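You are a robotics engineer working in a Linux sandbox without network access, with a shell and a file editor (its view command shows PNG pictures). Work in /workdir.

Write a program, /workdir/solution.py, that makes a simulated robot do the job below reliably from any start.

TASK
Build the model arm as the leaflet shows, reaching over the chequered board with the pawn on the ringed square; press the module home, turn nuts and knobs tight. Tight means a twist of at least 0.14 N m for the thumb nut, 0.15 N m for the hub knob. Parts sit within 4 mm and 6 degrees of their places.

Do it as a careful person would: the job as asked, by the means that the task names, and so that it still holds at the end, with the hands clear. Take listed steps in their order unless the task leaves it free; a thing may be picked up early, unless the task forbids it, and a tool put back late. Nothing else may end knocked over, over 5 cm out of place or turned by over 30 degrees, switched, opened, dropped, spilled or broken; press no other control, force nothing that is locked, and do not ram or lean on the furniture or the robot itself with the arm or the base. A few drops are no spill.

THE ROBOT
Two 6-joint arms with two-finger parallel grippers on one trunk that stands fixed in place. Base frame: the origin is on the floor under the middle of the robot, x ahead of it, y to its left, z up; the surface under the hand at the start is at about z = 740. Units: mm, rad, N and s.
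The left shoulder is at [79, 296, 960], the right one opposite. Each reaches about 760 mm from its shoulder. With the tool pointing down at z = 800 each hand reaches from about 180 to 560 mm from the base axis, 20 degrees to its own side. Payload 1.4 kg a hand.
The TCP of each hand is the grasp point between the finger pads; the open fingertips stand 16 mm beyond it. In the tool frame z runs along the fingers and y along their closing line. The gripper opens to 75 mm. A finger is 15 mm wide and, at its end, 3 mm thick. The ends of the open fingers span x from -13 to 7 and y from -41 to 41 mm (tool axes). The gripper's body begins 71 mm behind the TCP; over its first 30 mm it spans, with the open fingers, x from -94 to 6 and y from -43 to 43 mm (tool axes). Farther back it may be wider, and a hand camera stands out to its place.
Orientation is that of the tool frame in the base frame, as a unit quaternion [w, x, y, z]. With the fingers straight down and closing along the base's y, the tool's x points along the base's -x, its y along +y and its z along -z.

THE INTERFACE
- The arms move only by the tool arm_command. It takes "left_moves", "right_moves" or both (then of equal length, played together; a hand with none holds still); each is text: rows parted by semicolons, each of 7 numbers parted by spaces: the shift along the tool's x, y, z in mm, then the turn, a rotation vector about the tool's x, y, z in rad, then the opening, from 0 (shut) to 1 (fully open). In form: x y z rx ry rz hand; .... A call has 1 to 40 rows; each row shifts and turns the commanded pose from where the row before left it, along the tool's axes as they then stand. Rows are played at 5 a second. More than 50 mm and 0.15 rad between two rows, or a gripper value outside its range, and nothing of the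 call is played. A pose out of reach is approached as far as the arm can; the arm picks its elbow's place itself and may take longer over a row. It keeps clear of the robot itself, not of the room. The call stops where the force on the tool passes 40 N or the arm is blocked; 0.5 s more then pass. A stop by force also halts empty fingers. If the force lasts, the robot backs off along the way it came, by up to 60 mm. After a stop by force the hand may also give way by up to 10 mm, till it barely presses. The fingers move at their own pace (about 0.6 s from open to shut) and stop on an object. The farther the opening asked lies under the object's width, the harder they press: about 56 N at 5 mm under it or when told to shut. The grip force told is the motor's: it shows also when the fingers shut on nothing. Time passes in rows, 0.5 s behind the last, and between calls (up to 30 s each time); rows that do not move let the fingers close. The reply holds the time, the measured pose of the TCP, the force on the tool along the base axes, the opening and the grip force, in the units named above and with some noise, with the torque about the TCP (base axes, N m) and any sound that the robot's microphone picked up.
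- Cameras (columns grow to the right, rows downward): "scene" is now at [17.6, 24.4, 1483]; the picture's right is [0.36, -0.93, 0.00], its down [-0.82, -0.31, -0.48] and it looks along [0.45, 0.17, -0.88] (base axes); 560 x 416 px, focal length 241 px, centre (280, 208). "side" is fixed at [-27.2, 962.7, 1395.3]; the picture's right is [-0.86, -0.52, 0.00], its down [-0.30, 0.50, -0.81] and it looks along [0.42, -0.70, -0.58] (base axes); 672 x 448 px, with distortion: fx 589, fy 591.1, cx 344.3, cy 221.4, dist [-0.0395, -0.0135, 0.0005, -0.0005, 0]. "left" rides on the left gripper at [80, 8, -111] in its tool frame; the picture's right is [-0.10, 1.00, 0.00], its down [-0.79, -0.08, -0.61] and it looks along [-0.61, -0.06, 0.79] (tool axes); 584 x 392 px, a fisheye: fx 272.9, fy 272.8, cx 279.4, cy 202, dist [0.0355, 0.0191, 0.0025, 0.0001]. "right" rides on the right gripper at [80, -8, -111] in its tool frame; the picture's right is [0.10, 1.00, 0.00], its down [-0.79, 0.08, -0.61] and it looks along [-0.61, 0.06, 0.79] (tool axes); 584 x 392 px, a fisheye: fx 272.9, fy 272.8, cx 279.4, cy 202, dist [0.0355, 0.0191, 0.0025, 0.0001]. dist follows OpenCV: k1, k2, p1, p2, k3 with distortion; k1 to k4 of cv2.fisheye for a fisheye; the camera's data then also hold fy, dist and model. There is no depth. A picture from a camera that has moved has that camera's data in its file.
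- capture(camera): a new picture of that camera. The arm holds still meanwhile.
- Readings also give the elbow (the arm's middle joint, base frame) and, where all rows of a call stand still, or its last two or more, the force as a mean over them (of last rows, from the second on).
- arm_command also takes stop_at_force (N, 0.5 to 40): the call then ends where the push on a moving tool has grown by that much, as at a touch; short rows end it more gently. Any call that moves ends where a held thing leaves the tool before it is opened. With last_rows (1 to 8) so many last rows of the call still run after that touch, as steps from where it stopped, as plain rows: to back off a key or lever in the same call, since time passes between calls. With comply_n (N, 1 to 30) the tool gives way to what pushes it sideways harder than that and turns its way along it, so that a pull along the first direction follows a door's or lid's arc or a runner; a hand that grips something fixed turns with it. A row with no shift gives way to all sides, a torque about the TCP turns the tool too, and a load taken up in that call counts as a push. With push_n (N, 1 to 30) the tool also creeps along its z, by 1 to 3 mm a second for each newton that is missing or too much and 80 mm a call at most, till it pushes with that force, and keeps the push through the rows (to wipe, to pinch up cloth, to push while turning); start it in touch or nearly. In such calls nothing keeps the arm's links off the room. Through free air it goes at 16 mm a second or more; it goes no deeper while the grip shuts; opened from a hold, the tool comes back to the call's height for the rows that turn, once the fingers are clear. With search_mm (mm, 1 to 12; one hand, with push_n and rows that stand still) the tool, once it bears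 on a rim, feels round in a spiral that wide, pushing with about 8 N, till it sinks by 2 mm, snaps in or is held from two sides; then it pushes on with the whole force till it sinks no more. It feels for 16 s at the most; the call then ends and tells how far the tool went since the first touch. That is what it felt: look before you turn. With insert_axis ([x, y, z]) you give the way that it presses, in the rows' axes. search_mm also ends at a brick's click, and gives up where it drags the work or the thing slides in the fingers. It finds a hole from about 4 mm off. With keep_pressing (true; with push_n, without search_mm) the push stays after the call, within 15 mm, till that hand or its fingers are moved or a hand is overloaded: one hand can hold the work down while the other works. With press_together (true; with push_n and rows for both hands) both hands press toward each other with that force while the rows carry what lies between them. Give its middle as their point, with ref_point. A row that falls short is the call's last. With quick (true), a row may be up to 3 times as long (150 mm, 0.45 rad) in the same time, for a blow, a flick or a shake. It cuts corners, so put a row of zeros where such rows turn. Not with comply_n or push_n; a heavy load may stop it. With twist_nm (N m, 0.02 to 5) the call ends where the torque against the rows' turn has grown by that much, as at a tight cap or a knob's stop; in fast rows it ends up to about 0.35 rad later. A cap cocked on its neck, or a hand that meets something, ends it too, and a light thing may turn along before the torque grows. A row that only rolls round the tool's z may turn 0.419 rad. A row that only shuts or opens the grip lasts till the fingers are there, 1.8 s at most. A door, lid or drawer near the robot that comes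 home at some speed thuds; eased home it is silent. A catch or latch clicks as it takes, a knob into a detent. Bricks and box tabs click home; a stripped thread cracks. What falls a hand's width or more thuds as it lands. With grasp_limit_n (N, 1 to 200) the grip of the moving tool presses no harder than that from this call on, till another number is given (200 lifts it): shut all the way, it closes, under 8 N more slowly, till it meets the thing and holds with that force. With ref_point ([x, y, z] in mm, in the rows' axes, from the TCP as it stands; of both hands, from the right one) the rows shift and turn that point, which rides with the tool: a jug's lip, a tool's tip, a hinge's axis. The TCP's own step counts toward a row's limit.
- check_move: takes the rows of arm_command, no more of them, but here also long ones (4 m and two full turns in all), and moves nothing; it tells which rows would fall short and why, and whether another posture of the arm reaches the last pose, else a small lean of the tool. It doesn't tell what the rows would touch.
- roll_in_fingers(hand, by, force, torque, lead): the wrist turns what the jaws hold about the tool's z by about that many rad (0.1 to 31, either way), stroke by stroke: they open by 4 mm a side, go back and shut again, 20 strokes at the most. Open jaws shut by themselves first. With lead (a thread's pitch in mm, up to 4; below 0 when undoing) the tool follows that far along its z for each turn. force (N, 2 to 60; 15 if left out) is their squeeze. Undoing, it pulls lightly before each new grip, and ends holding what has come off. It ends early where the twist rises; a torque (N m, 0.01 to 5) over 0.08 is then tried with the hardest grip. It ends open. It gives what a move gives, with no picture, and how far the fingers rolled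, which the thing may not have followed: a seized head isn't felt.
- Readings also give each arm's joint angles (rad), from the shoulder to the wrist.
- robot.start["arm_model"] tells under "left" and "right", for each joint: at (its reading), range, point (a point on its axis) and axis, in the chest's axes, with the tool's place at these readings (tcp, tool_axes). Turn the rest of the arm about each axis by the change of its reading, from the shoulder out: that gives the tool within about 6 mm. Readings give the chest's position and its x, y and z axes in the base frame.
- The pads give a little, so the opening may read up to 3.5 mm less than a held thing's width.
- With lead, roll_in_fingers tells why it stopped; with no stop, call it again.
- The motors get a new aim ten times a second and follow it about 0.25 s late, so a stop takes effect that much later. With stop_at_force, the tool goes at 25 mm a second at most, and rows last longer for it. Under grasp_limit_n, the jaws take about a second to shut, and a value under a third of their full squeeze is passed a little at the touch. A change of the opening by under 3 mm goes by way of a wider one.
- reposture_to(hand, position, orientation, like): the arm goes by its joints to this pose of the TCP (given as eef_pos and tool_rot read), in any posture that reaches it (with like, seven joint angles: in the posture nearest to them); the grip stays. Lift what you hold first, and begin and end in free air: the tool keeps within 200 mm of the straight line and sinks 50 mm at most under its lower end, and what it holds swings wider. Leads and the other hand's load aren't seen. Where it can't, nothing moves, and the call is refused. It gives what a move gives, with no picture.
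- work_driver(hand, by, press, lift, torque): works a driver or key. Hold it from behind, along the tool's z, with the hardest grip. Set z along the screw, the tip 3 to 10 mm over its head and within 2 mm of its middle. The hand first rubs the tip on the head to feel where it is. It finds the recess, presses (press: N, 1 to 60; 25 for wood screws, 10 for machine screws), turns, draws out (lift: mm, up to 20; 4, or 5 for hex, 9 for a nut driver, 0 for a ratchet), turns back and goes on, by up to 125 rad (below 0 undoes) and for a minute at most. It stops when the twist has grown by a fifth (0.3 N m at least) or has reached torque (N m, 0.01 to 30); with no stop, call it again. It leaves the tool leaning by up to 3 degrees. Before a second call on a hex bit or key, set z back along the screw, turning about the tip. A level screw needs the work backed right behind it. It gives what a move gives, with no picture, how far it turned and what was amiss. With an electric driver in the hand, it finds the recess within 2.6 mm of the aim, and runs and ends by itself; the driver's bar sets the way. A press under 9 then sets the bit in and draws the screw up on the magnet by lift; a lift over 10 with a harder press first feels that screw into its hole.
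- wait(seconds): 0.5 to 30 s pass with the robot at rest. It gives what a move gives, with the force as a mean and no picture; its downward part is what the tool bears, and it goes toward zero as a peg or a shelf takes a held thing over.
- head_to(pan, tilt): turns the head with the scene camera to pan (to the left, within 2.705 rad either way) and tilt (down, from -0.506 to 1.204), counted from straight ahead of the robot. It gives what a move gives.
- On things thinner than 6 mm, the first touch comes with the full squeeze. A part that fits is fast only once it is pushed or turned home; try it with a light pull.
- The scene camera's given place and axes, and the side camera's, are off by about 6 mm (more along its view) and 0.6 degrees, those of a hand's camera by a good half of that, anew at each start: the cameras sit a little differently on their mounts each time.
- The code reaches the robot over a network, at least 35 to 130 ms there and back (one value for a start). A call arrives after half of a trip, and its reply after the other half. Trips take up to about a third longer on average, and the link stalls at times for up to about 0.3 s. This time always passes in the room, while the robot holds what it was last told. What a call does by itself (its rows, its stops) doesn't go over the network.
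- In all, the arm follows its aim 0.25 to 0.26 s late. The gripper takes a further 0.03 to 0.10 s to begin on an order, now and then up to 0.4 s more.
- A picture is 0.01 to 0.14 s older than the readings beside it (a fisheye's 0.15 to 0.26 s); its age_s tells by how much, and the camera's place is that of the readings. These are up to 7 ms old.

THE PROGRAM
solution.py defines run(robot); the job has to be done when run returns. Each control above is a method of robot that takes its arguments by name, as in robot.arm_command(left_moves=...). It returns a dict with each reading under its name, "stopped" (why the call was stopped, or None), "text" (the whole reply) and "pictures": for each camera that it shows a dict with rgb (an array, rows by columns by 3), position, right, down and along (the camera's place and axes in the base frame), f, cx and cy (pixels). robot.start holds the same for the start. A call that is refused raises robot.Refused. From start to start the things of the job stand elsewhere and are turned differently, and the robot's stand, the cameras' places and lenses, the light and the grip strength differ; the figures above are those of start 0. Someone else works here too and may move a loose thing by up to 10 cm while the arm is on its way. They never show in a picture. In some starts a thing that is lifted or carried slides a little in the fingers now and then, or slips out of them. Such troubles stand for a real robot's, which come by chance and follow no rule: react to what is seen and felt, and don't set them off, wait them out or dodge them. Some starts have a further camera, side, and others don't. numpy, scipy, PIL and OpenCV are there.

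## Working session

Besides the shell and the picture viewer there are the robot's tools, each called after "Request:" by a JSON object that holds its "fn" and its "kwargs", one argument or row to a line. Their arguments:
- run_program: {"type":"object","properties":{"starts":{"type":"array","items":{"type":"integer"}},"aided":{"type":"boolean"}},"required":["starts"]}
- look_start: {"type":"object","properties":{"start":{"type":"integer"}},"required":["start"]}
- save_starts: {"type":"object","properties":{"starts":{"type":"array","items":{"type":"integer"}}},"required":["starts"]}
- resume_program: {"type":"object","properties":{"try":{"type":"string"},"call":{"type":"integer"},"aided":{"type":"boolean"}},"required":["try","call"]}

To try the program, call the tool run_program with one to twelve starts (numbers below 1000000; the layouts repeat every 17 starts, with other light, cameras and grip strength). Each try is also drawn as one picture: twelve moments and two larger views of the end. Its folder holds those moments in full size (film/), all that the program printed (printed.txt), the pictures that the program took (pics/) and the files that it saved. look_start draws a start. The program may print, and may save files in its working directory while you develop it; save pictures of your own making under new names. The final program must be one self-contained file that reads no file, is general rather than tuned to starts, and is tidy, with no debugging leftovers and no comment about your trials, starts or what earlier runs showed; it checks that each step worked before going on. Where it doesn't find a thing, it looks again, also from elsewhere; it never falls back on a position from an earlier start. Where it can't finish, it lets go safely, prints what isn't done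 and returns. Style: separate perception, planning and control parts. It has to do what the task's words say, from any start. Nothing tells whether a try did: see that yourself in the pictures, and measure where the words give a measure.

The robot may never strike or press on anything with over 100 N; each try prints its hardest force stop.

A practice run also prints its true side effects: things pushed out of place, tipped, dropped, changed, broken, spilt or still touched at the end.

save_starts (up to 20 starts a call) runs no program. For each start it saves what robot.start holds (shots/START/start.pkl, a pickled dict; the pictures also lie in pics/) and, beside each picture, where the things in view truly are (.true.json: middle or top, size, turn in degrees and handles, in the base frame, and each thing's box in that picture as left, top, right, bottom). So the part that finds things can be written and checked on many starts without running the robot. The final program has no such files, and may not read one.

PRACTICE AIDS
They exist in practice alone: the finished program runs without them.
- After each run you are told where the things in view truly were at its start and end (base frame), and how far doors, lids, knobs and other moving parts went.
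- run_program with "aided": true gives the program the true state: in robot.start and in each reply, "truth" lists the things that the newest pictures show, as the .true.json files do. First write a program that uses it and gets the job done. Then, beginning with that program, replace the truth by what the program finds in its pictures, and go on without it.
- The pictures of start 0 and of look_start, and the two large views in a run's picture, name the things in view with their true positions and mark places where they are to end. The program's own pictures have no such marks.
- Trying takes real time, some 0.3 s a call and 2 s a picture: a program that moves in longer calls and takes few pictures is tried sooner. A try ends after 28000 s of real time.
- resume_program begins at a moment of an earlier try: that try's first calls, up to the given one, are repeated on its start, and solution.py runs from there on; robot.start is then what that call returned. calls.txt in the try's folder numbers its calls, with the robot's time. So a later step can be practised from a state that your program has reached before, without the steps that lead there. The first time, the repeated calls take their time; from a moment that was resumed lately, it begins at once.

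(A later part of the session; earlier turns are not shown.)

```bash
cd /workdir; cat src/b_shapes.py src/c_hand.py src/d_vision.py
```

```text
# =============================================================================
# The kit: shapes of the parts
# =============================================================================

EDGE_SPACING = 1.6
PLANES_PER_SOLID = 14


class Shape:
    """Convex solids, with the edges by which a camera can tell where they are.

    An edge sample is a row of: point (3), tangent (3), direction to the
    brighter side or zeros (3), weight. A cone is a row of: the middles of its
    two ends (6), their radii (2), weight; its outline depends on the view.
    """

    def __init__(self, solids=(), edges=(), cones=()):
        self.solids = [np.asarray(corners, float) for corners in solids]
        self.edges = np.reshape(edges, (-1, 10))
        self.cones = np.reshape(cones, (-1, 9))

    def __add__(self, other):
        return joined([self, other])

    @cached_property
    def planes(self):
        """For each solid the rows (n, d) such that n.x + d <= 0 inside."""
        planes = np.tile([0.0, 0.0, 0.0, -1e3], (len(self.solids), PLANES_PER_SOLID, 1))
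        for rows, corners in zip(planes, self.solids):
            faces = np.unique(ConvexHull(corners).equations.round(4), axis=0)
            rows[:len(faces)] = faces
        return planes

    @cached_property
    def corners(self):
        return np.concatenate(self.solids)

    @cached_property
    def bounds(self):
        """For each solid its lowest and highest coordinates."""
        return np.reshape([(c.min(0), c.max(0)) for c in self.solids], (-1, 2, 3))

    @cached_property
    def height(self):
        return self.corners[:, 2].max()

    @cached_property
    def middle(self):
        return (self.corners.min(0) + self.corners.max(0)) / 2

    @cached_property
    def radius(self):
        return norm((self.corners - self.middle)[:, :2]).max()

    @cached_property
    def skeleton(self):
        """Points along the edges of the solids, each of which joins two rings of corners."""
        rings = [np.stack(np.split(corners, 2)) for corners in self.solids]
        start = np.concatenate([np.r_[ring[0], ring[1], ring[0]] for ring in rings])
        end = np.concatenate([np.r_[*np.roll(ring, 1, 1), ring[1]] for ring in rings])
        counts = np.ceil(norm(end - start) / 5).clip(1, 40).astype(int)
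        edge = np.repeat(np.arange(len(counts)), counts)
        share = (np.cumsum(counts)[edge] - np.arange(len(edge))) / counts[edge]
        return start[edge] + (end - start)[edge] * share[:, None]

    def at(self, pose):
        axes = pose[:3, :3].T
        edges, cones = self.edges, self.cones
        moved = Shape([transform(pose, corners) for corners in self.solids],
                      np.c_[transform(pose, edges[:, :3]), edges[:, 3:6] @ axes,
                            edges[:, 6:9] @ axes, edges[:, 9]],
                      np.c_[transform(pose, cones[:, :3]), transform(pose, cones[:, 3:6]),
                            cones[:, 6:]])
        moved.planes = self.planes @ inverse(pose)
        return moved

    def edges_from(self, eye):
        """All edge samples, with the outlines that the cones show to this eye."""
        foot, top = self.cones[:, :3], self.cones[:, 3:6]
        foot_radius, top_radius, weight = self.cones[:, 6:].T
        length, axis = norm(top - foot), unit(top - foot)
        along = ((eye - foot) * axis).sum(1)
        across = eye - foot - along[:, None] * axis
        cosine = (foot_radius + (top_radius - foot_radius) * along / length) / (norm(across) + 1e-9)
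        counts = np.where(np.abs(cosine) < 0.9, np.maximum(length / EDGE_SPACING - 0.37, 1), 0).astype(int)
        cone = np.repeat(np.arange(len(counts)), counts)
        share = ((np.cumsum(counts)[cone] - np.arange(len(cone))) / (counts[cone] + 1))[:, None]
        rows = [self.edges]
        for side in (-1, 1):
            sine = side * np.sqrt(np.maximum(1 - cosine ** 2, 0))
            out = cosine[:, None] * unit(across) + sine[:, None] * np.cross(axis, unit(across))
            start = (foot + out * foot_radius[:, None])[cone]
            span = (top + out * top_radius[:, None])[cone] - start
            rows.append(np.c_[start + share * span, unit(span), 0 * span, weight[cone]])
        return np.concatenate(rows)

    def hides(self, points, eye, margin):
        """Which points the solids, grown by a margin, hide from the eye."""
        to_solid = self.bounds.mean(1) - eye
        reach = norm(self.bounds[:, 1] - self.bounds[:, 0]) / 2 + 2 * abs(margin)
        passing = (to_solid ** 2).sum(1) - (unit(points - eye) @ to_solid.T) ** 2
        point, solid = np.nonzero(passing < reach ** 2)
        planes = self.planes[solid]
        at_point = np.einsum("nkj,nj->nk", planes[..., :3], points[point]) + planes[..., 3] - margin
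        at_eye = (self.planes @ np.r_[eye, 1])[solid] - margin
        crossing = at_point / (at_point - at_eye + 1e-12)
        enters = np.where(at_point > 0, np.where(at_eye > 0, 2, crossing), 0).max(1)
        leaves = np.where(at_eye > 0, crossing, 1).min(1).clip(max=1)
        return np.isin(np.arange(len(points)), point[enters < leaves])

    def clearance(self, points, enough):
        """A lower bound of the least distance of the points from the solids, up to `enough`."""
        least = enough
        close = ((self.bounds[:, 0] < points.max(0) + enough)
                 & (self.bounds[:, 1] > points.min(0) - enough)).all(1)
        for planes, (low, high) in zip(self.planes[close], self.bounds[close]):
            near = points[((points > low - enough) & (points < high + enough)).all(1)]
            if len(near):
                least = min(least, (near @ planes[:, :3].T + planes[:, 3]).max(1).min())
        return least

    def gap(self, other, pose, enough):
        """The distance, up to `enough`, from another shape that has this pose."""
        points = transform(pose, other.skeleton)
        least = self.clearance(points, enough)
        near = ((self.skeleton > points.min(0) - enough) & (self.skeleton < points.max(0) + enough)).all(1)
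        if least > 0 and near.any():
            return other.clearance(transform(inverse(pose), self.skeleton[near]), least)
        return least


def joined(shapes):
    shapes = list(shapes) or [Shape()]
    whole = Shape([corners for shape in shapes for corners in shape.solids],
                  np.concatenate([shape.edges for shape in shapes]),
                  np.concatenate([shape.cones for shape in shapes]))
    whole.planes = np.concatenate([shape.planes for shape in shapes])
    return whole


def line(start, end, weight=1.0, brighter=(0, 0, 0), spacing=EDGE_SPACING):
    start, end = np.asarray(start, float), np.asarray(end, float)
    length = norm(end - start)
    count = int(np.clip(length / spacing - 0.37, 1, 24 + length / 12.1))
    points = start + np.outer(np.arange(1, count + 1) / (count + 1), end - start)
    return Shape(edges=np.c_[points, np.tile(np.r_[unit(end - start), brighter, weight],
                                             (count, 1))])


def circle(x, y, z, diameter, weight=1.0, outside=0):
    """A level circle; `outside` is 1 where it is brighter outside, -1 where darker."""
    count = max(10, int(np.pi * diameter / EDGE_SPACING))
    angle = np.arange(count) * 2 * np.pi / count
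    out = np.c_[np.cos(angle), np.sin(angle), np.zeros(count)]
    return Shape(edges=np.c_[(x, y, z) + out * diameter / 2, np.cross(UP, out), out * outside,
                             np.full(count, weight)])


def rectangle_corners(x, y, z, length, width):
    return np.array([(x + a * length / 2, y + b * width / 2, z)
                     for a, b in ((1, 1), (-1, 1), (-1, -1), (1, -1))])


def rectangle(x, y, z, length, width, weight=1.0, outside=0, rounding=0.0):
    corners = rectangle_corners(x, y, z, length, width)
    sides = zip(corners, np.roll(corners, -1, 0))
    return joined(line(a + unit(b - a) * rounding, b - unit(b - a) * rounding, weight,
                       np.cross(unit(b - a), UP) * outside) for a, b in sides)


def block(x, y, length, width, low, high):
    """A box without edges."""
    return Shape([np.r_[rectangle_corners(x, y, low, length, width),
                        rectangle_corners(x, y, high, length, width)]])


def box(x, y, length, width, low, high, weight=1.0, rounding=0.0):
    shape = (block(x, y, length, width, low, high)
             + rectangle(x, y, high, length, width, weight, rounding=rounding)
             + rectangle(x, y, low, length, width, weight / 2, rounding=rounding))
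    if not rounding:
        shape += joined(line(corner, corner + UP * (high - low), weight)
                        for corner in rectangle_corners(x, y, low, length, width))
    return shape


def pocket(x, y, length, width, wall, low, high):
    """Four walls round an opening of this length and width."""
    outer = box(x, y, length + 2 * wall, width + 2 * wall, low, high)
    shape = Shape(edges=outer.edges) + rectangle(x, y, high, length, width)
    for side in (-1, 1):
        shape += block(x + side * (length + wall) / 2, y, wall, width + 2 * wall, low, high)
        shape += block(x, y + side * (width + wall) / 2, length + 2 * wall, wall, low, high)
    return shape


def cone(x, y, low, high, low_diameter, high_diameter, weight=1.0):
    angle = np.arange(12) * np.pi / 6
    out = np.c_[np.cos(angle), np.sin(angle), np.zeros(12)]
    return Shape([np.r_[(x, y, low) + out * low_diameter / 2,
                        (x, y, high) + out * high_diameter / 2]],
                 cones=[x, y, low, x, y, high, low_diameter / 2, high_diameter / 2, weight])


def cylinder(x, y, diameter, low, high, weight=1.0):
    return (cone(x, y, low, high, diameter, diameter, weight)
            + circle(x, y, high, diameter, weight) + circle(x, y, low, diameter, weight / 2))


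def pin(x, y, diameter, low, high, weight=1.0):
    """A cylinder with a blunt point."""
    shoulder = high - diameter / 3
    return (cone(x, y, low, shoulder, diameter, diameter, weight)
            + cone(x, y, shoulder, high, diameter, diameter / 2, weight))


def hole(x, y, z, diameter):
    return circle(x, y, z, diameter, 1.5)


def four(x, y):
    return itertools.product((-x, x), (-y, y))


def chequer(x, y, z, square):
    """The lines between the squares of a chessboard with its middle at x, y."""
    shapes = []
    for row, column in itertools.product(range(8), range(1, 8)):
        sign = 1 if (row + column) % 2 else -1
        a, b = (column - 4) * square, (row - 4) * square
        shapes.append(line((x + a, y + b, z), (x + a, y + b + square, z), 2, (sign, 0, 0), 5))
        shapes.append(line((x + b, y + a, z), (x + b + square, y + a, z), 2, (0, sign, 0), 5))
    return joined(shapes)
# The robot's hand, in its tool frame. A finger's cross-sections are given as z,
# x of the back edge, and y of the inner and outer face beyond half the opening.
FINGER_FRONT = 6.6
FINGER_SECTIONS = ((15.8, -7, 0.3, 3.2), (-8, -29, 0.8, 6.9), (-36, -55, 2, 18.5),
                   (-58, -92, 2.5, 22), (-72, -92, 2.5, 22))
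FINGERTIP = 16.0
FULL_OPENING = 75.0


def hand_shape(opening):
    solids = [[(x, side * (opening / 2 + y), z) for z, back, *faces in pair
               for x in (FINGER_FRONT, back) for y in faces]
              for side in (-1, 1) for pair in itertools.pairwise(FINGER_SECTIONS)]
    return Shape(solids) + block(-43, 0, 102, 90, -101, -58)


@cache
def hand_hull(opening):
    """The hand with its camera and wrist, and some room round all but the fingers."""
    camera = Shape([[(x, y, z) for y in (-26, 26)
                     for x, z in ((90, -98), (110, -124), (84, -144), (64, -118))]])
    return joined([hand_shape(opening), block(-43, 0, 112, 100, -105, -55), camera,
                   block(30, 0, 100, 36, -140, -114), block(-48, 0, 84, 80, -215, -105)])


def finger_outline(opening):
    """The edges of the fingers that their own camera sees against the table."""
    segments = (((-4.1, -0.8, 13), (-42.5, 2.2, -22), 1), ((6.6, 3.14, 13), (6.6, 6.17, -4), 2),
                ((6.6, 7.65, -12), (6.6, 19.3, -40), 1), ((6.6, 0.94, 15.3), (6.6, 2.14, 15.3), 6))
    apart = np.array([0, opening / 2, 0])
    return joined(line((start + apart) * (1, side, 1), (end + apart) * (1, side, 1), weight)
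                  for side in (-1, 1) for start, end, weight in segments)
# =============================================================================
# Perception: fitting shapes to pictures
# =============================================================================

EDGE_SIGMA = 0.6
EDGE_DIRECTIONS = 12
LENS_CIRCLE = 312


class View:
    """A picture, the pose of its camera and the things known to be in the way."""

    def __init__(self, picture, pose=None):
        self.image = picture["rgb"].astype(np.float32)
        self.focal = np.array([picture["f"], picture.get("fy", picture["f"])])
        self.centre = np.array([picture["cx"], picture["cy"]])
        self.fisheye = picture.get("model") == "fisheye"
        self.distortion = np.asarray(picture.get("dist", np.zeros(4)), float)
        axes = orthonormal(np.transpose([picture[key] for key in ("right", "down", "along")]))
        self.pose = make_pose(picture["position"], axes) if pose is None else pose
        self.hand = Shape()

    @property
    def eye(self):
        return self.pose[:3, 3]

    def project(self, points):
        local = (points - self.eye) @ self.pose[:3, :3]
        if self.fisheye:
            across = norm(local[..., :2]) + 1e-9
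            angle = np.arctan2(across, local[..., 2])
            scale = angle * np.polyval(np.r_[self.distortion[::-1], 1], angle ** 2) / across
        else:
            scale = 1 / np.maximum(local[..., 2], 1e-3)
        return self.centre + self.focal * local[..., :2] * scale[..., None]

    def pixel_rates(self, points):
        """Pixels per mm of each point's motion along the three axes, as N x 3 x 2."""
        return (self.project(points[:, None] + 0.01 * np.eye(3))
                - self.project(points)[:, None]) / 0.01

    def contains(self, pixels, border=4):
        size = np.array(self.image.shape[1::-1])
        inside = ((pixels > border) & (pixels < size - 1 - border)).all(-1)
        return inside & (norm(pixels - self.centre) < LENS_CIRCLE - border) if self.fisheye else inside

    def colours(self, pixels, interpolation=cv2.INTER_LINEAR):
        return cv2.remap(self.image, pixels.astype(np.float32), None, interpolation,
                         borderMode=cv2.BORDER_REPLICATE)

    def free_pixels(self, shape):
        """A mask of the picture that is 0 where the hand or a placed shape shows."""
        mask = np.ones(self.image.shape[:2], np.uint8)
        for corners in self.hand.solids + shape.solids:
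            points = np.linspace(corners[:, None], corners[None], 5).reshape(-1, 3)
            points = points[(points - self.eye) @ self.pose[:3, 2] > 0]
            if len(points):
                cv2.fillConvexPoly(mask, cv2.convexHull(self.project(points).astype(np.int32)), 0)
        return cv2.erode(mask, np.ones((5, 5)))

    @cached_property
    def grain(self):
        """The typical size of the colour slope where there is no edge."""
        smooth = cv2.GaussianBlur(self.image, (0, 0), 0.8)
        return 0.25 + 1.5 * np.percentile(norm(smooth[20:300, 62:-58] - smooth[20:300, 60:-60]) / 2, 35)

    @cached_property
    def detail(self):
        """How clearly (0 to 255) each pixel lies at something sharper than a shadow."""
        fine = norm(cv2.GaussianBlur(self.image, (0, 0), 1) - cv2.GaussianBlur(self.image, (0, 0), 2))
        noise = 0.15 + np.percentile(fine[20:300, 60:-60], 35)
        return (255 * (cv2.dilate(fine, np.ones((2, 2))) / (2.5 * noise) - 1).clip(0, 1)).astype(np.uint8)

    @cached_property
    def edge_maps(self):
        """For each direction of an edge's normal, how clearly (0 to 255) each pixel shows one."""
        smooth = cv2.GaussianBlur(self.image, (0, 0), 0.8)
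        dx, dy = (cv2.Sobel(smooth, cv2.CV_32F, a, 1 - a, scale=1 / 8) for a in (1, 0))
        xx, xy, yy = (cv2.transform(a * b, np.ones((1, 3))) for a, b in ((dx, dx), (dx, dy), (dy, dy)))
        around = cv2.dilate(xx + yy, np.ones((3, 3)))
        floor = np.float32((2.5 * self.grain) ** 2) + 0.3 * (xx + yy) + 0.7 * around
        maps = []
        for angle in np.arange(EDGE_DIRECTIONS, dtype=np.float32) * (2 * np.pi / EDGE_DIRECTIONS):
            aligned = (xx - yy) * np.cos(angle) + 2 * xy * np.sin(angle)
            maps.append(cv2.convertScaleAbs(np.maximum(2 * aligned - xx - yy, 0) / floor, alpha=255))
        return np.array(maps)

    def visible_edges(self, shape, others):
        """The edge samples of a placed shape that show, with their pixels and normals."""
        edges = shape.edges_from(self.eye)
        edges = edges[self.contains(self.project(edges[:, :3]))]
        for blocker, margin in ((self.hand, 1.2), (shape, -0.05), (others, -0.3)):
            edges = edges[~blocker.hides(edges[:, :3], self.eye, margin)]
        pixels = self.project(edges[:, :3])
        along = unit(self.project(edges[:, :3] + 0.1 * edges[:, 3:6]) - pixels)
        return edges, pixels, along[:, ::-1] * (1, -1)

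    def nearest_edges(self, edges, pixels, normals, reach):
        """How far along its normal each sample finds an edge, and how clear (0 to 1) that is."""
        offsets = np.arange(-reach - 1.5, reach + 1.6, 0.5)
        path = pixels[:, None] + normals[:, None] * offsets[:, None]
        along = (normals[:, ::-1] * (1, -1))[:, None]
        profile = sum(self.colours(path + along * aside, cv2.INTER_CUBIC)
                      for aside in (-1.2, 0, 1.2)) / 3
        slope = (profile[:, 4:] + profile[:, 3:-1] - profile[:, 1:-3] - profile[:, :-4]) / 3
        strength = norm(slope)
        brighter = ((self.project(edges[:, :3] + 0.1 * edges[:, 6:9]) - pixels) * normals).sum(1)
        before, here, after = strength[:, :-2], strength[:, 1:-1], strength[:, 2:]
        offsets = offsets[3:-3]
        peak = (here >= before) & (here > after) & (here > 2 * self.grain)
        peak &= slope[:, 1:-1].sum(2) * brighter[:, None] >= 0
        best = (peak * np.sqrt(here) * np.exp(-(offsets / reach) ** 2)).argmax(1)
        before, here, after, peak = (a[np.arange(len(best)), best]
                                     for a in (before, here, after, peak))
        fraction = np.clip((after - before) / (2 * here - before - after + 1e-6), -1, 1)
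        return offsets[best] + fraction / 4, peak * here ** 2 / (here ** 2 + (4 * self.grain) ** 2)


@dataclass
class Fit:
    pose: np.ndarray
    covariance: np.ndarray
    support: float
    samples: int
    surprise: float
    good: bool = False


def match_edges(view, shape, pose, others, reach):
    """Pairs of model points and picture edges: points, normals, places, clarity, weights."""
    edges, pixels, normals = view.visible_edges(shape.at(pose), others)
    offsets = clarity = np.zeros(0)
    if len(edges):
        offsets, clarity = view.nearest_edges(edges, pixels, normals, reach)
    return (transform(inverse(pose), edges[:, :3]), normals, (pixels * normals).sum(1) + offsets,
            clarity, edges[:, 9])


def refine(view, shape, prior, covariance, others=Shape(), start=None, reaches=(3, 2, 1.5)):
    """The pose near the prior at which the shape's edges lie on those of the picture."""
    pose = prior if start is None else start
    stiffness = np.linalg.inv(covariance)
    for reach in reaches:
        local, normals, places, clarity, weights = match_edges(view, shape, pose, others, reach)
        rows = np.einsum("nij,nj->ni", step_rates(view, transform(pose, local), pose[:3, 3]), normals)
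        for scale in (0.6 * reach, 0.4 * reach, 0.3 * reach):
            error = places - (view.project(transform(pose, local)) * normals).sum(1)
            trust = weights * clarity / (1 + (error / scale) ** 2) ** 1.5 / EDGE_SIGMA ** 2
            normal = stiffness + rows.T @ (rows * trust[:, None])
            pull = stiffness @ step_between(pose, prior) + rows.T @ (trust * error)
            pose = stepped(pose, np.linalg.solve(normal, pull))
    support = (weights * np.sqrt(clarity) * np.exp(-(error / 0.9) ** 2)).sum() / (weights.sum() + 3)
    step = step_between(prior, pose)
    return Fit(pose, np.linalg.inv(normal), support, len(local), step @ stiffness @ step)


def step_rates(view, points, pivot):
    """Pixels per unit of a step about a pivot, for each point, as N x 6 x 2."""
    rates = view.pixel_rates(points)
    return np.concatenate([rates, np.cross((points - pivot)[..., None], rates, axis=1)], 1)


def search(view, shape, pose, covariance, others, count=2, points=110):
    """Rough poses within the doubt at which the shape lies on edges, with their scores."""
    edges, pixels, normals = view.visible_edges(shape.at(pose), others)
    if len(edges) < 10:
        return []
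    weight = np.cumsum(edges[:, 9])
    keep = np.searchsorted(weight, (np.arange(points) + 0.5) / points * weight[-1])
    root = np.linalg.cholesky(covariance)
    motion = np.einsum("ik,nij->kjn", root, step_rates(view, edges[keep, :3], pose[:3, 3]))
    axes, sizes, modes = np.linalg.svd(motion.reshape(6, -1) / np.sqrt(points), full_matrices=False)
    modes = (modes * np.sqrt(points)).astype(np.float32)
    maps = view.edge_maps
    turn = np.arctan2(normals[keep, 1], normals[keep, 0]) / np.pi
    layer = np.rint(turn * len(maps)).astype(np.int32) % len(maps) * maps[0].size
    origin = pixels[keep].T.ravel().astype(np.float32) + 0.5

    def scores_of(trials):
        column, row = np.split((origin + trials.astype(np.float32) @ modes).astype(np.int32), 2, 1)
        return maps.take(layer + row * maps.shape[2] + column, mode="clip").mean(1) / 255

    random = np.random.default_rng(0)
    matter = sizes > 0.6
    number = int(np.clip(12 * np.prod(np.maximum(1.6 * sizes, 1)), 150, 24000))
    trials = random.normal(size=(number, 6)) * 1.25 * sizes * matter
    for scatter in (1.3, 0.7, 0):
        scores = np.concatenate([scores_of(part) for part in np.array_split(trials, 8)])
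        order = np.argsort(0.003 * ((trials / sizes) ** 2).sum(1) - scores)[:200]
        leaders = []
        while len(order) and len(leaders) < 12:
            leaders.append(order[0])
            order = order[norm(trials[order] - trials[order[0]]) > 3]
        offspring = random.normal(size=(len(leaders), min(number // 8, 90), 6)) * scatter * matter
        offspring[:, 0] = 0
        best, trials = trials[leaders], (trials[leaders][:, None] + offspring).reshape(-1, 6)
    return [(score, stepped(pose, root @ axes @ (trial / sizes)))
            for score, trial in zip(scores[leaders], best[:count])]


def locate(view, shape, pose, covariance, others=Shape(), count=2):
    """The best fit of a shape that lies within the doubt about its pose."""
    starts = [pose] + [start for _, start in search(view, shape, pose, covariance, others, count)]
    marks, fits = shape.edges[::5, :3], []
    for start in starts:
        pixels = view.project(transform(start, marks))
        if all(norm(view.project(transform(fit.pose, marks)) - pixels).mean() > 1.2 for fit in fits):
            fits.append(refine(view, shape, pose, covariance, others, start))
    return max(fits, key=lambda fit: fit.support - 0.002 * fit.surprise)
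```

```bash
cd /workdir; cat src/d_x_finding.py src/e_belief.py src/e_world.py
```

```text
# =============================================================================
# Perception: finding the parts on the table
# =============================================================================

TABLE_Z = 740.0
CELL = 2.5
MAP_CORNER, MAP_SIZE = np.array([130.0, -800.0]), (320, 640)


def round_kernel(radius):
    size = 2 * int(radius / CELL) + 1
    return cv2.getStructuringElement(cv2.MORPH_ELLIPSE, (size, size))


def footprint(shape, corner=MAP_CORNER, size=MAP_SIZE):
    """A mask of the cells under a placed shape; rows run along x and columns along y."""
    mask = np.zeros(size, np.uint8)
    for corners in shape.solids:
        cells = np.rint((corners[:, :2] - corner)[:, ::-1] / CELL * 16).astype(np.int32)
        cv2.fillConvexPoly(mask, cv2.convexHull(cells), 1, shift=4)
    return mask


def sight(view, points):
    """How good (0 to about 1) a view's line of sight to points on the table is."""
    offset = view.eye - points
    return (offset[..., 2] / norm(offset)) ** 2 * (300 / np.maximum(norm(offset), 200)) ** 2


class TableMap:
    """The table from above, merged from the three best views of each cell."""

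    def __init__(self, views, known=Shape()):
        self.views, self.known = views, known
        cells = np.moveaxis(np.indices(MAP_SIZE), 0, -1)
        self.points = np.dstack([MAP_CORNER + CELL * cells, np.full(MAP_SIZE, TABLE_Z + 7)])
        layers = np.zeros((3, *MAP_SIZE, 5), np.float32)
        for view in views:
            layer = self._layer(view, known)
            for kept in layers:
                better = layer[..., 4] > kept[..., 4]
                kept[better], layer[better] = layer[better], kept[better]
        merged = np.median(np.where(layers[..., 4:] > 0.3 * layers[0, ..., 4:], layers, layers[0]), 0)
        self.hsv = cv2.cvtColor(merged[..., :3].copy(), cv2.COLOR_RGB2HSV)
        self.detail = merged[..., 3] * (layers[0, ..., 4] > 0.12)
        self.seen = layers[0, ..., 4] > 0

    def _layer(self, view, known):
        """Colour relative to the table's, amount of detail, and sight."""
        pixels = view.project(self.points).astype(np.float32)
        free = cv2.remap(view.free_pixels(known), pixels, None, cv2.INTER_NEAREST)
        quality = sight(view, self.points) * view.contains(pixels) * free
        colour = view.colours(pixels)
        near = colour[quality >= 0.12 * quality.max()][::7]
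        greyish = near[(near.min(1) > 0.6 * near.max(1)) & (near.max(1) > 60)]
        grey = np.median(greyish if len(greyish) else near, 0) + 1
        detail = cv2.remap(view.detail, pixels, None, cv2.INTER_LINEAR) * (quality > 0)
        detail = cv2.erode(cv2.dilate(detail, round_kernel(7.5)), round_kernel(10))
        return np.dstack([colour / grey, detail / 255, quality]).astype(np.float32)

    @cached_property
    def table(self):
        """A mask of the table's top."""
        grey = ((self.hsv[..., 1] < 0.2) & (self.hsv[..., 2] > 0.5) & self.seen).astype(np.uint8)
        grey = cv2.morphologyEx(grey | footprint(self.known), cv2.MORPH_OPEN, round_kernel(10))
        grey = cv2.morphologyEx(grey, cv2.MORPH_CLOSE, round_kernel(20))
        outlines, _ = cv2.findContours(grey, cv2.RETR_EXTERNAL, cv2.CHAIN_APPROX_SIMPLE)
        cv2.drawContours(grey, outlines, -1, 1, cv2.FILLED)
        wide = cv2.morphologyEx(grey, cv2.MORPH_OPEN, np.ones((91, 91)),
                                borderType=cv2.BORDER_CONSTANT, borderValue=0)
        outlines, _ = cv2.findContours(wide, cv2.RETR_EXTERNAL, cv2.CHAIN_APPROX_SIMPLE)
        if not outlines:
            return grey
        return cv2.fillConvexPoly(0 * grey, cv2.convexHull(max(outlines, key=cv2.contourArea)), 1)

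    def likeness(self, colours):
        hue, saturation, brightness = np.moveaxis(self.hsv, -1, 0)
        best = np.zeros(MAP_SIZE, np.float32)
        for hues, saturations, brightnesses in colours:
            beyond = [(np.abs(wrap(hue - np.mean(hues), 360)) - np.ptp(hues) / 2) / 12,
                      np.abs(saturation - saturation.clip(*saturations)) / 0.2,
                      np.abs(brightness - brightness.clip(*brightnesses)) / 0.3]
            best = np.maximum(best, 1 - np.max(beyond, 0), dtype=np.float32)
        return best

    def likely_places(self, kind, evidence, count):
        """Scores and poses at which the kind's footprint best covers a map of evidence."""
        shape = kind.shape
        half = int(shape.radius / CELL) + 7
        best, best_yaw = np.full(MAP_SIZE, -1.0), np.zeros(MAP_SIZE)
        centred = level_pose(*-shape.middle[:2])
        for yaw in np.linspace(0, np.pi, 1 if kind.turns > 2 else min(half, 30), endpoint=False):
            inside = footprint(shape.at(level_pose(yaw=yaw) @ centred), -CELL * half, (2 * half + 1,) * 2)
            ring = cv2.dilate(inside, round_kernel(15)) - cv2.dilate(inside, round_kernel(CELL))
            score = cv2.filter2D(evidence, -1, inside / inside.sum() - 0.8 * ring / ring.sum())
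            best_yaw[score > best] = yaw
            best = np.maximum(best, score)
        peaks = np.argwhere((best >= cv2.dilate(best, round_kernel(15))) & (best > 0.12))
        peaks = sorted(map(tuple, peaks), key=lambda cell: -best[cell])[:count]
        return [(best[cell], level_pose(*self.points[cell][:2], TABLE_Z, best_yaw[cell]) @ centred)
                for cell in peaks]

    def clutter(self, known):
        """Blocks over whatever stands on the table and is none of the known things."""
        unknown = ((self.detail > 0.6) & (cv2.erode(self.table, round_kernel(20)) > 0)
                   & (cv2.dilate(footprint(known), round_kernel(15)) == 0)
                   & ((self.hsv[..., 1] > 0.25) | (self.hsv[..., 2] > 0.9))).astype(np.uint8)
        unknown = cv2.morphologyEx(unknown, cv2.MORPH_CLOSE, round_kernel(10))
        unknown = cv2.morphologyEx(unknown, cv2.MORPH_OPEN, round_kernel(15))
        blocks = []
        for outline in cv2.findContours(unknown, cv2.RETR_EXTERNAL, cv2.CHAIN_APPROX_SIMPLE)[0]:
            centre, radius = cv2.minEnclosingCircle(outline)
            width = 2 * CELL * radius
            blocks.append(cone(*MAP_CORNER + CELL * np.flip(centre), TABLE_Z, TABLE_Z + 60, width, width))
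        return joined(blocks)


def best_views(views, point, others, count):
    usable = [view for view in views if view.contains(view.project(point), 12)
              and not view.hand.hides(point[None], view.eye, 3)[0]
              and not others.hides(point[None], view.eye, 0)[0]]
    return sorted(usable, key=lambda view: -sight(view, point))[:count]


def examine(views, kind, pose, others, shift, yaw_step):
    """The kind's best fit near a place, tried at turns of a step apart: mean support and pose."""
    shape = kind.shape
    middle = transform(pose, shape.middle)
    views = best_views(views, middle, others, 3)
    if not views:
        return 0.0, pose
    starts = []
    for yaw in np.arange(0, 359.0 / kind.turns, yaw_step) * DEG:
        start = turned(pose, UP * yaw, middle)
        lever = step_carrier(start[:3, 3] - middle)
        doubt = lever @ spread([shift, shift, 1], [0.1, 0.1, 3 if yaw_step > 90 else yaw_step / 3]) @ lever.T
        starts += search(views[0], shape, start, doubt, others, 1)
    best = 0.0, pose
    for _, start in sorted(starts, key=lambda entry: -entry[0])[:3]:
        doubt = spread([1.5, 1.5, 1], [0.2, 0.2, min(3, 90 / shape.radius)])
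        first = refine(views[0], shape, start, doubt, others)
        if first.support > max(best[0] - 0.1, 0.3):
            fits = [first] + [locate(view, shape, first.pose, doubt, others, 1) for view in views[1:]]
            support = np.average([fit.support for fit in fits], weights=[fit.samples + 1 for fit in fits])
            if support > best[0]:
                best = support, first.pose
    return best


def find_parts(table_map, wanted, thorough):
    """Kind and pose of as many of the wanted parts as stand upright on the table."""
    views, others = table_map.views, table_map.known
    free = (cv2.dilate(footprint(others), round_kernel(CELL)) == 0) * cv2.erode(table_map.table,
                                                                                round_kernel(15))
    candidates = []
    for kind in dict.fromkeys(wanted):
        likeness = table_map.likeness(kind.colours)
        evidence = np.maximum(likeness, 0.6 * thorough) * table_map.detail * free
        shift = (5 if thorough else 3) + kind.shape.height / 15
        yaw_step = 30 if thorough or kind.shape.radius < 44 else 180
        for _, place in table_map.likely_places(kind, evidence, wanted.count(kind) + 3 + 4 * thorough):
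            support, pose = examine(views, kind, place, others, shift, yaw_step)
            if support > 0.52:
                cells = footprint(kind.shape.at(pose))
                score = support + 0.3 * cv2.mean(likeness, cells)[0] + 0.05 * np.log(kind.shape.radius)
                candidates.append((score, kind, pose, cells))
    wanted, found, taken = list(wanted), [], np.zeros(MAP_SIZE, np.uint8)
    for _, kind, pose, cells in sorted(candidates, key=lambda entry: -entry[0]):
        if kind in wanted and (cells & taken).sum() < 0.2 * cells.sum():
            wanted.remove(kind)
            found.append((kind, level_pose(*pose[:2, 3], TABLE_Z, yaw_of(pose))))
            taken |= cells
    return found


def find_baseboard(view):
    table_map = TableMap([view])
    wood = cv2.morphologyEx(table_map.likeness(BASEBOARD.colours), cv2.MORPH_CLOSE, round_kernel(15))
    places = table_map.likely_places(BASEBOARD, wood * table_map.table, 5)
    support, pose = max((examine([view], BASEBOARD, place, Shape(), 10, 180) for _, place in places),
                        key=lambda entry: entry[0], default=(0, None))
    return level_pose(*pose[:2, 3], TABLE_Z, yaw_of(pose)) if support > 0.5 else None


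def find_leaflet(view, board):
    """The pose of the leaflet, which leans on its easel behind the baseboard."""
    guesses = [level_pose(board[0, 3] + behind, board[1, 3], TABLE_Z, yaw * DEG)
               for behind in (150, 220, 290) for yaw in (-12, 0, 12)]
    doubt = spread([30, 40, 1], [0.3, 1.5, 5])
    fit = max((locate(view, LEAFLET_SHAPE, guess, doubt) for guess in guesses),
              key=lambda fit: fit.support)
    return fit.pose if fit.support > 0.5 else None
# =============================================================================
# Perception: where the hands and the parts are believed to be
# =============================================================================

SIDES = ("left", "right")

# How far an arm's true pose may be from its reading, as standard deviations.
JOINT_OFFSET = np.array([0.5, 0.7, 0.7, 3.0, 2.2, 2.4]) * DEG
JOINT_SAG = np.array([0.01, 0.1, 0.2, 0.8, 0.8, 0.5]) * DEG
JOINT_PLAY = np.array([0.08, 0.03, 0.03, 0.04, 0.06, 0.06]) * DEG
BASE_ERROR = np.r_[14, 7, 8, np.array([0.4, 1.0, 0.5]) * DEG]
LOCAL_ERROR = np.r_[0.6, 0.6, 0.6, np.full(3, 0.11) * DEG]
FLEX_ERROR = np.array([0.04, 0.03])
LENGTH_ERROR = 4.0
ARM_ERRORS = np.r_[JOINT_OFFSET, JOINT_SAG, JOINT_PLAY, BASE_ERROR, FLEX_ERROR, LENGTH_ERROR,
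                   LOCAL_ERROR]
USUAL_FLEX = 0.12  # mm that the links yield, unseen by the motors, to 1 N from below
PLAY_TRAVEL = 0.004


@dataclass
class Posture:
    """An arm as its motors tell it; `play` is the way (-1 to 1) that each joint went last."""
    pose: np.ndarray
    joints: np.ndarray
    play: np.ndarray
    force: np.ndarray


class Belief:
    """A Kalman filter over the errors of the arms' readings and the poses of things.

    A thing's pose is kept in the base frame or, if it rides on a hand as a
    camera or a held part does, in that hand's tool frame.
    """

    def __init__(self, kinematics):
        self.kinematics = kinematics
        self.postures, self.poses, self.carriers = {}, {}, {}
        self.errors = {side: np.zeros(len(ARM_ERRORS)) for side in SIDES}
        self.rows = {side: np.arange(len(ARM_ERRORS)) + i * len(ARM_ERRORS)
                     for i, side in enumerate(SIDES)}
        self.covariance = np.diag(np.tile(ARM_ERRORS, 2) ** 2)
        self._tools = {}

    def _true_tool(self, side, posture):
        """The tool's true pose at a posture, and its step per unit of each of the arm's errors."""
        arm = self.kinematics[side]
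        offset, sag, play, others = np.split(self.errors[side], [6, 12, 18])
        _, load, nominal = arm.jacobian_and_load(posture.joints)
        jacobian, _, bent = arm.jacobian_and_load(posture.joints + offset + sag * load
                                                  + play * posture.play)
        tool = bent @ inverse(nominal) @ posture.pose
        shifts = np.c_[posture.force * (1, 1, 0), posture.force * UP, tool[:3, 2]]
        rest = np.c_[step_carrier(tool[:3, 3] - arm.base), np.eye(6, 3) @ shifts, np.eye(6)]
        return (stepped(raised(tool, USUAL_FLEX * posture.force[2]), rest @ others),
                np.c_[jacobian, jacobian * load, jacobian * posture.play, rest])

    def _posture_after(self, side, pose, joints, force):
        last = self.postures.get(side, Posture(pose, joints, np.zeros(6), force))
        play = (last.play + (joints - last.joints) / PLAY_TRAVEL).clip(-1, 1)
        return Posture(pose, joints, play, force)

    def arm_moved(self, side, pose, joints, force=np.zeros(3)):
        posture = self._posture_after(side, pose, joints, force)
        step = step_between(self.postures.get(side, posture).pose, pose)
        travel = norm(step[:3]) + 150 * norm(step[3:])
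        kept = np.exp(-travel / 200 - 0.03 * min(travel, 1))
        local = self.rows[side][-6:]
        self.errors[side][-6:] *= kept
        self.covariance[local] *= kept
        self.covariance[:, local] *= kept
        self.covariance[local, local] += (1 - kept ** 2) * LOCAL_ERROR ** 2
        self.postures[side] = posture
        self._tools[side] = self._true_tool(side, posture)

    def tool(self, side, posture=None):
        return (self._true_tool(side, posture) if posture else self._tools[side])[0]

    def reading_for(self, side, tool):
        """The pose that the arm will read when its tool truly has this pose."""
        reading = stepped(tool, step_between(self.tool(side), self.postures[side].pose))
        for _ in range(2):
            joints = self.kinematics[side].joints(reading)
            if not np.isnan(joints).any():
                posture = self._posture_after(side, reading, joints, np.zeros(3))
                reading = stepped(reading, step_between(self.tool(side, posture), tool))
        return reading

    def reach(self, side):
        """The arm's kinematics, corrected by the larger of its errors."""
        arm = self.kinematics[side]
        offset, sag, _, base, _, length, _ = np.split(self.errors[side], [6, 12, 18, 24, 26, 27])
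        return Reach(arm, offset + sag * arm.jacobian_and_load(self.postures[side].joints)[1],
                     shifted(turned(np.eye(4), base[3:], arm.base), base[:3]), level_pose(z=length[0]))

    def pose(self, thing):
        side = self.carriers.get(thing)
        return self.tool(side) @ self.poses[thing] if side else self.poses[thing]

    def _rates(self, thing, point):
        """The step of a thing or a hand, referred to a point, per unit of each state."""
        rates = np.zeros((6, len(self.covariance)))
        if thing in SIDES:
            lever = point - self.tool(thing)[:3, 3]
            rates[:, self.rows[thing]] = step_carrier(lever) @ self._tools[thing][1]
        elif thing is not None:
            side = self.carriers.get(thing)
            axes = self.tool(side)[:3, :3] if side else np.eye(3)
            rates = self._rates(side, point)
            rates[:, self.rows[thing]] = (step_carrier(point - self.pose(thing)[:3, 3])
                                          @ np.kron(np.eye(2), axes))
        return rates

    def put(self, thing, pose, doubt, moves_with=None, carrier=None):
        """Sets a thing's pose in the base frame; it shares the error of `moves_with`."""
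        if thing not in self.rows:
            self.rows[thing] = len(self.covariance) + np.arange(6)
            self.covariance = np.pad(self.covariance, (0, 6))
        frame = self.tool(carrier) if carrier else np.eye(4)
        to_frame = np.kron(np.eye(2), frame[:3, :3].T)
        rates = to_frame @ (self._rates(moves_with, pose[:3, 3]) - self._rates(carrier, pose[:3, 3]))
        rows = self.rows[thing]
        self.covariance[rows] = rates @ self.covariance
        self.covariance[:, rows] = self.covariance @ rates.T
        self.covariance[np.ix_(rows, rows)] += to_frame @ doubt @ to_frame.T
        self.poses[thing], self.carriers[thing] = inverse(frame) @ pose, carrier

    def loosen(self, things, doubt, pivot=None):
        """The things may have moved, as one, by a step with this covariance about a point."""
        pivot = self.pose(things[0])[:3, 3] if pivot is None else pivot
        effect = np.zeros((len(self.covariance), 6))
        for thing in things:
            side = self.carriers.get(thing)
            axes = self.tool(side)[:3, :3] if side else np.eye(3)
            effect[self.rows[thing]] = (np.kron(np.eye(2), axes.T)
                                        @ step_carrier(self.pose(thing)[:3, 3] - pivot))
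        self.covariance += effect @ doubt @ effect.T

    def doubt(self, thing, observer):
        """Covariance of the thing's pose relative to a camera, a hand or another thing."""
        point = self.pose(thing)[:3, 3]
        rates = self._rates(thing, point) - self._rates(observer, point)
        return rates @ self.covariance @ rates.T

    def learn(self, thing, observer, doubt_before, pose, doubt_after):
        """Takes in a better estimate of the thing's pose as the observer finds it."""
        point = self.pose(thing)[:3, 3]
        rates = self._rates(thing, point) - self._rates(observer, point)
        gain = np.linalg.solve(doubt_before, rates @ self.covariance).T
        change = gain @ step_between(self.pose(thing), pose)
        self.covariance -= gain @ (doubt_before - doubt_after) @ gain.T
        self.covariance = (self.covariance + self.covariance.T) / 2
        for key, rows in self.rows.items():
            if key in SIDES:
                self.errors[key] += change[rows]
                self._tools[key] = self._true_tool(key, self.postures[key])
            else:
                self.poses[key] = stepped(self.poses[key], change[rows])

    def measure(self, thing, observer, pose, noise):
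        """Takes in a measurement of the thing's pose relative to the observer."""
        before = self.doubt(thing, observer) + spread(0.01, 0.01)
        gain = before @ np.linalg.inv(before + noise)
        found = stepped(self.pose(thing), gain @ step_between(self.pose(thing), pose))
        self.learn(thing, observer, before, found, before - gain @ before)
# =============================================================================
# Perception: keeping track of the things
# =============================================================================

STAND = "stand"
CAMERAS = {side: f"{side} camera" for side in SIDES}
GOOD_SUPPORT = 0.5


def on_table(shift, turn_deg):
    """Covariance of a step that keeps a thing flat on what it stands on."""
    return spread([shift, shift, 0.05], [0.03, 0.03, turn_deg])


def model_doubt(shape, pose, eye):
    """How far a fit may be off because the shape's sizes are not exact."""
    ray = transform(pose, shape.middle) - eye
    doubt = spread(0.15, 0.03 + 10 / shape.radius ** 1.15)
    doubt[:3, :3] += np.outer(ray, ray) * (0.12 / shape.radius) ** 2
    return doubt


class World:
    """The things on the table, with the belief about where they are."""

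    def __init__(self, belief):
        self.belief = belief
        self.shapes = {}
        self.mounted = [BOARD]
        self.scenery = Shape()
        self.table = np.zeros(MAP_SIZE, np.uint8)

    def add(self, thing, shape, pose, doubt, moves_with=None):
        self.shapes[thing] = shape
        self.belief.put(thing, pose, doubt, moves_with)

    def all_but(self, *things):
        return joined([self.scenery] + [shape.at(self.belief.pose(thing))
                                        for thing, shape in self.shapes.items() if thing not in things])

    def mount_camera(self, side, picture, opening):
        """Works out how a hand's camera sits, from where it shows the fingers."""
        view, tool = View(picture), self.belief.postures[side].pose
        fit = locate(view, finger_outline(opening), tool, spread([2.5, 2.5, 4], 0.35, view.pose), count=4)
        seen = fit.support > GOOD_SUPPORT
        mount = inverse(fit.pose if seen else tool) @ view.pose
        tool = self.belief.tool(side)
        self.belief.put(CAMERAS[side], tool @ mount, spread(0.01, 0.01), side, side)
        self.belief.loosen([CAMERAS[side]], spread(0.5 if seen else 3, 0.3), tool[:3, 3])
        log('mount', side, fit.support)  #DEV
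        return seen

    def aim(self, view, side, opening, posture=None):
        """Gives a hand's view the pose that it is now believed to have been taken from."""
        tool = self.belief.tool(side, posture)
        view.pose = tool @ self.belief.poses[CAMERAS[side]]
        view.hand = hand_shape(opening).at(tool)
        return view

    def observe(self, view, side, thing, upset=None):
        """Corrects the belief about a thing, if the view shows it; returns the fit.

        `upset` is the covariance of a step that the thing may or may not have made.
        """
        belief, camera, shape = self.belief, CAMERAS[side], self.shapes[thing]
        pose, others = belief.pose(thing), self.all_but(thing)
        doubt = belief.doubt(thing, camera) + model_doubt(shape, pose, view.eye)
        fit = locate(view, shape, pose, doubt, others, 3)
        enough = 25 if thing != BOARD else 800 if np.trace(doubt[:3, :3]) > 30 else 150
        far = locate(view, shape, pose, doubt + upset, others, 4) if upset is not None else fit
        log('  see', thing, '%.2f/%.2f n%d s%.0f' % (fit.support, far.support, fit.samples, fit.surprise), sv(step_between(pose, fit.pose)), sv(step_between(pose, far.pose)) if upset is not None else '')  #DEV
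        if far.samples >= enough and far.support > max(fit.support + 0.06, GOOD_SUPPORT) or (
                upset is not None and fit.surprise > 25 and far.support > GOOD_SUPPORT):
            belief.loosen(self.mounted if thing == BOARD else [thing], upset)
            fit, doubt = far, doubt + upset
            log('  UPSET', thing)  #DEV
        fit.good = fit.samples >= enough and fit.support > (0.6 if thing == BOARD else GOOD_SUPPORT)
        note_fit(view, thing, fit)  #DEV
        if fit.good:
            belief.learn(thing, camera, doubt, fit.pose, fit.covariance)
        return fit

    def seat(self, step):
        """The pose that a step's part is to have."""
        seat = self.belief.pose(step.base) @ step.seat
        if step.pins:
            first, second = (transform(self.belief.pose(thing), UP * self.shapes[thing].height)
                             for thing in step.pins)
            seat = level_pose(*(first + second)[:2] / 2, seat[2, 3], np.arctan2(*(second - first)[1::-1]))
        return seat

    def misfit(self, step):
        """How far a part is from its seat: sideways, upward, in tilt and in turn."""
        offset = inverse(self.seat(step)) @ self.belief.pose(step.name)
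        turn = wrap(yaw_of(offset), 2 * np.pi / step.kind.turns) * (step.kind.turns != ROUND)
        return np.array([norm(offset[:2, 3]), offset[2, 3], tilt_of(offset), abs(turn)])
```

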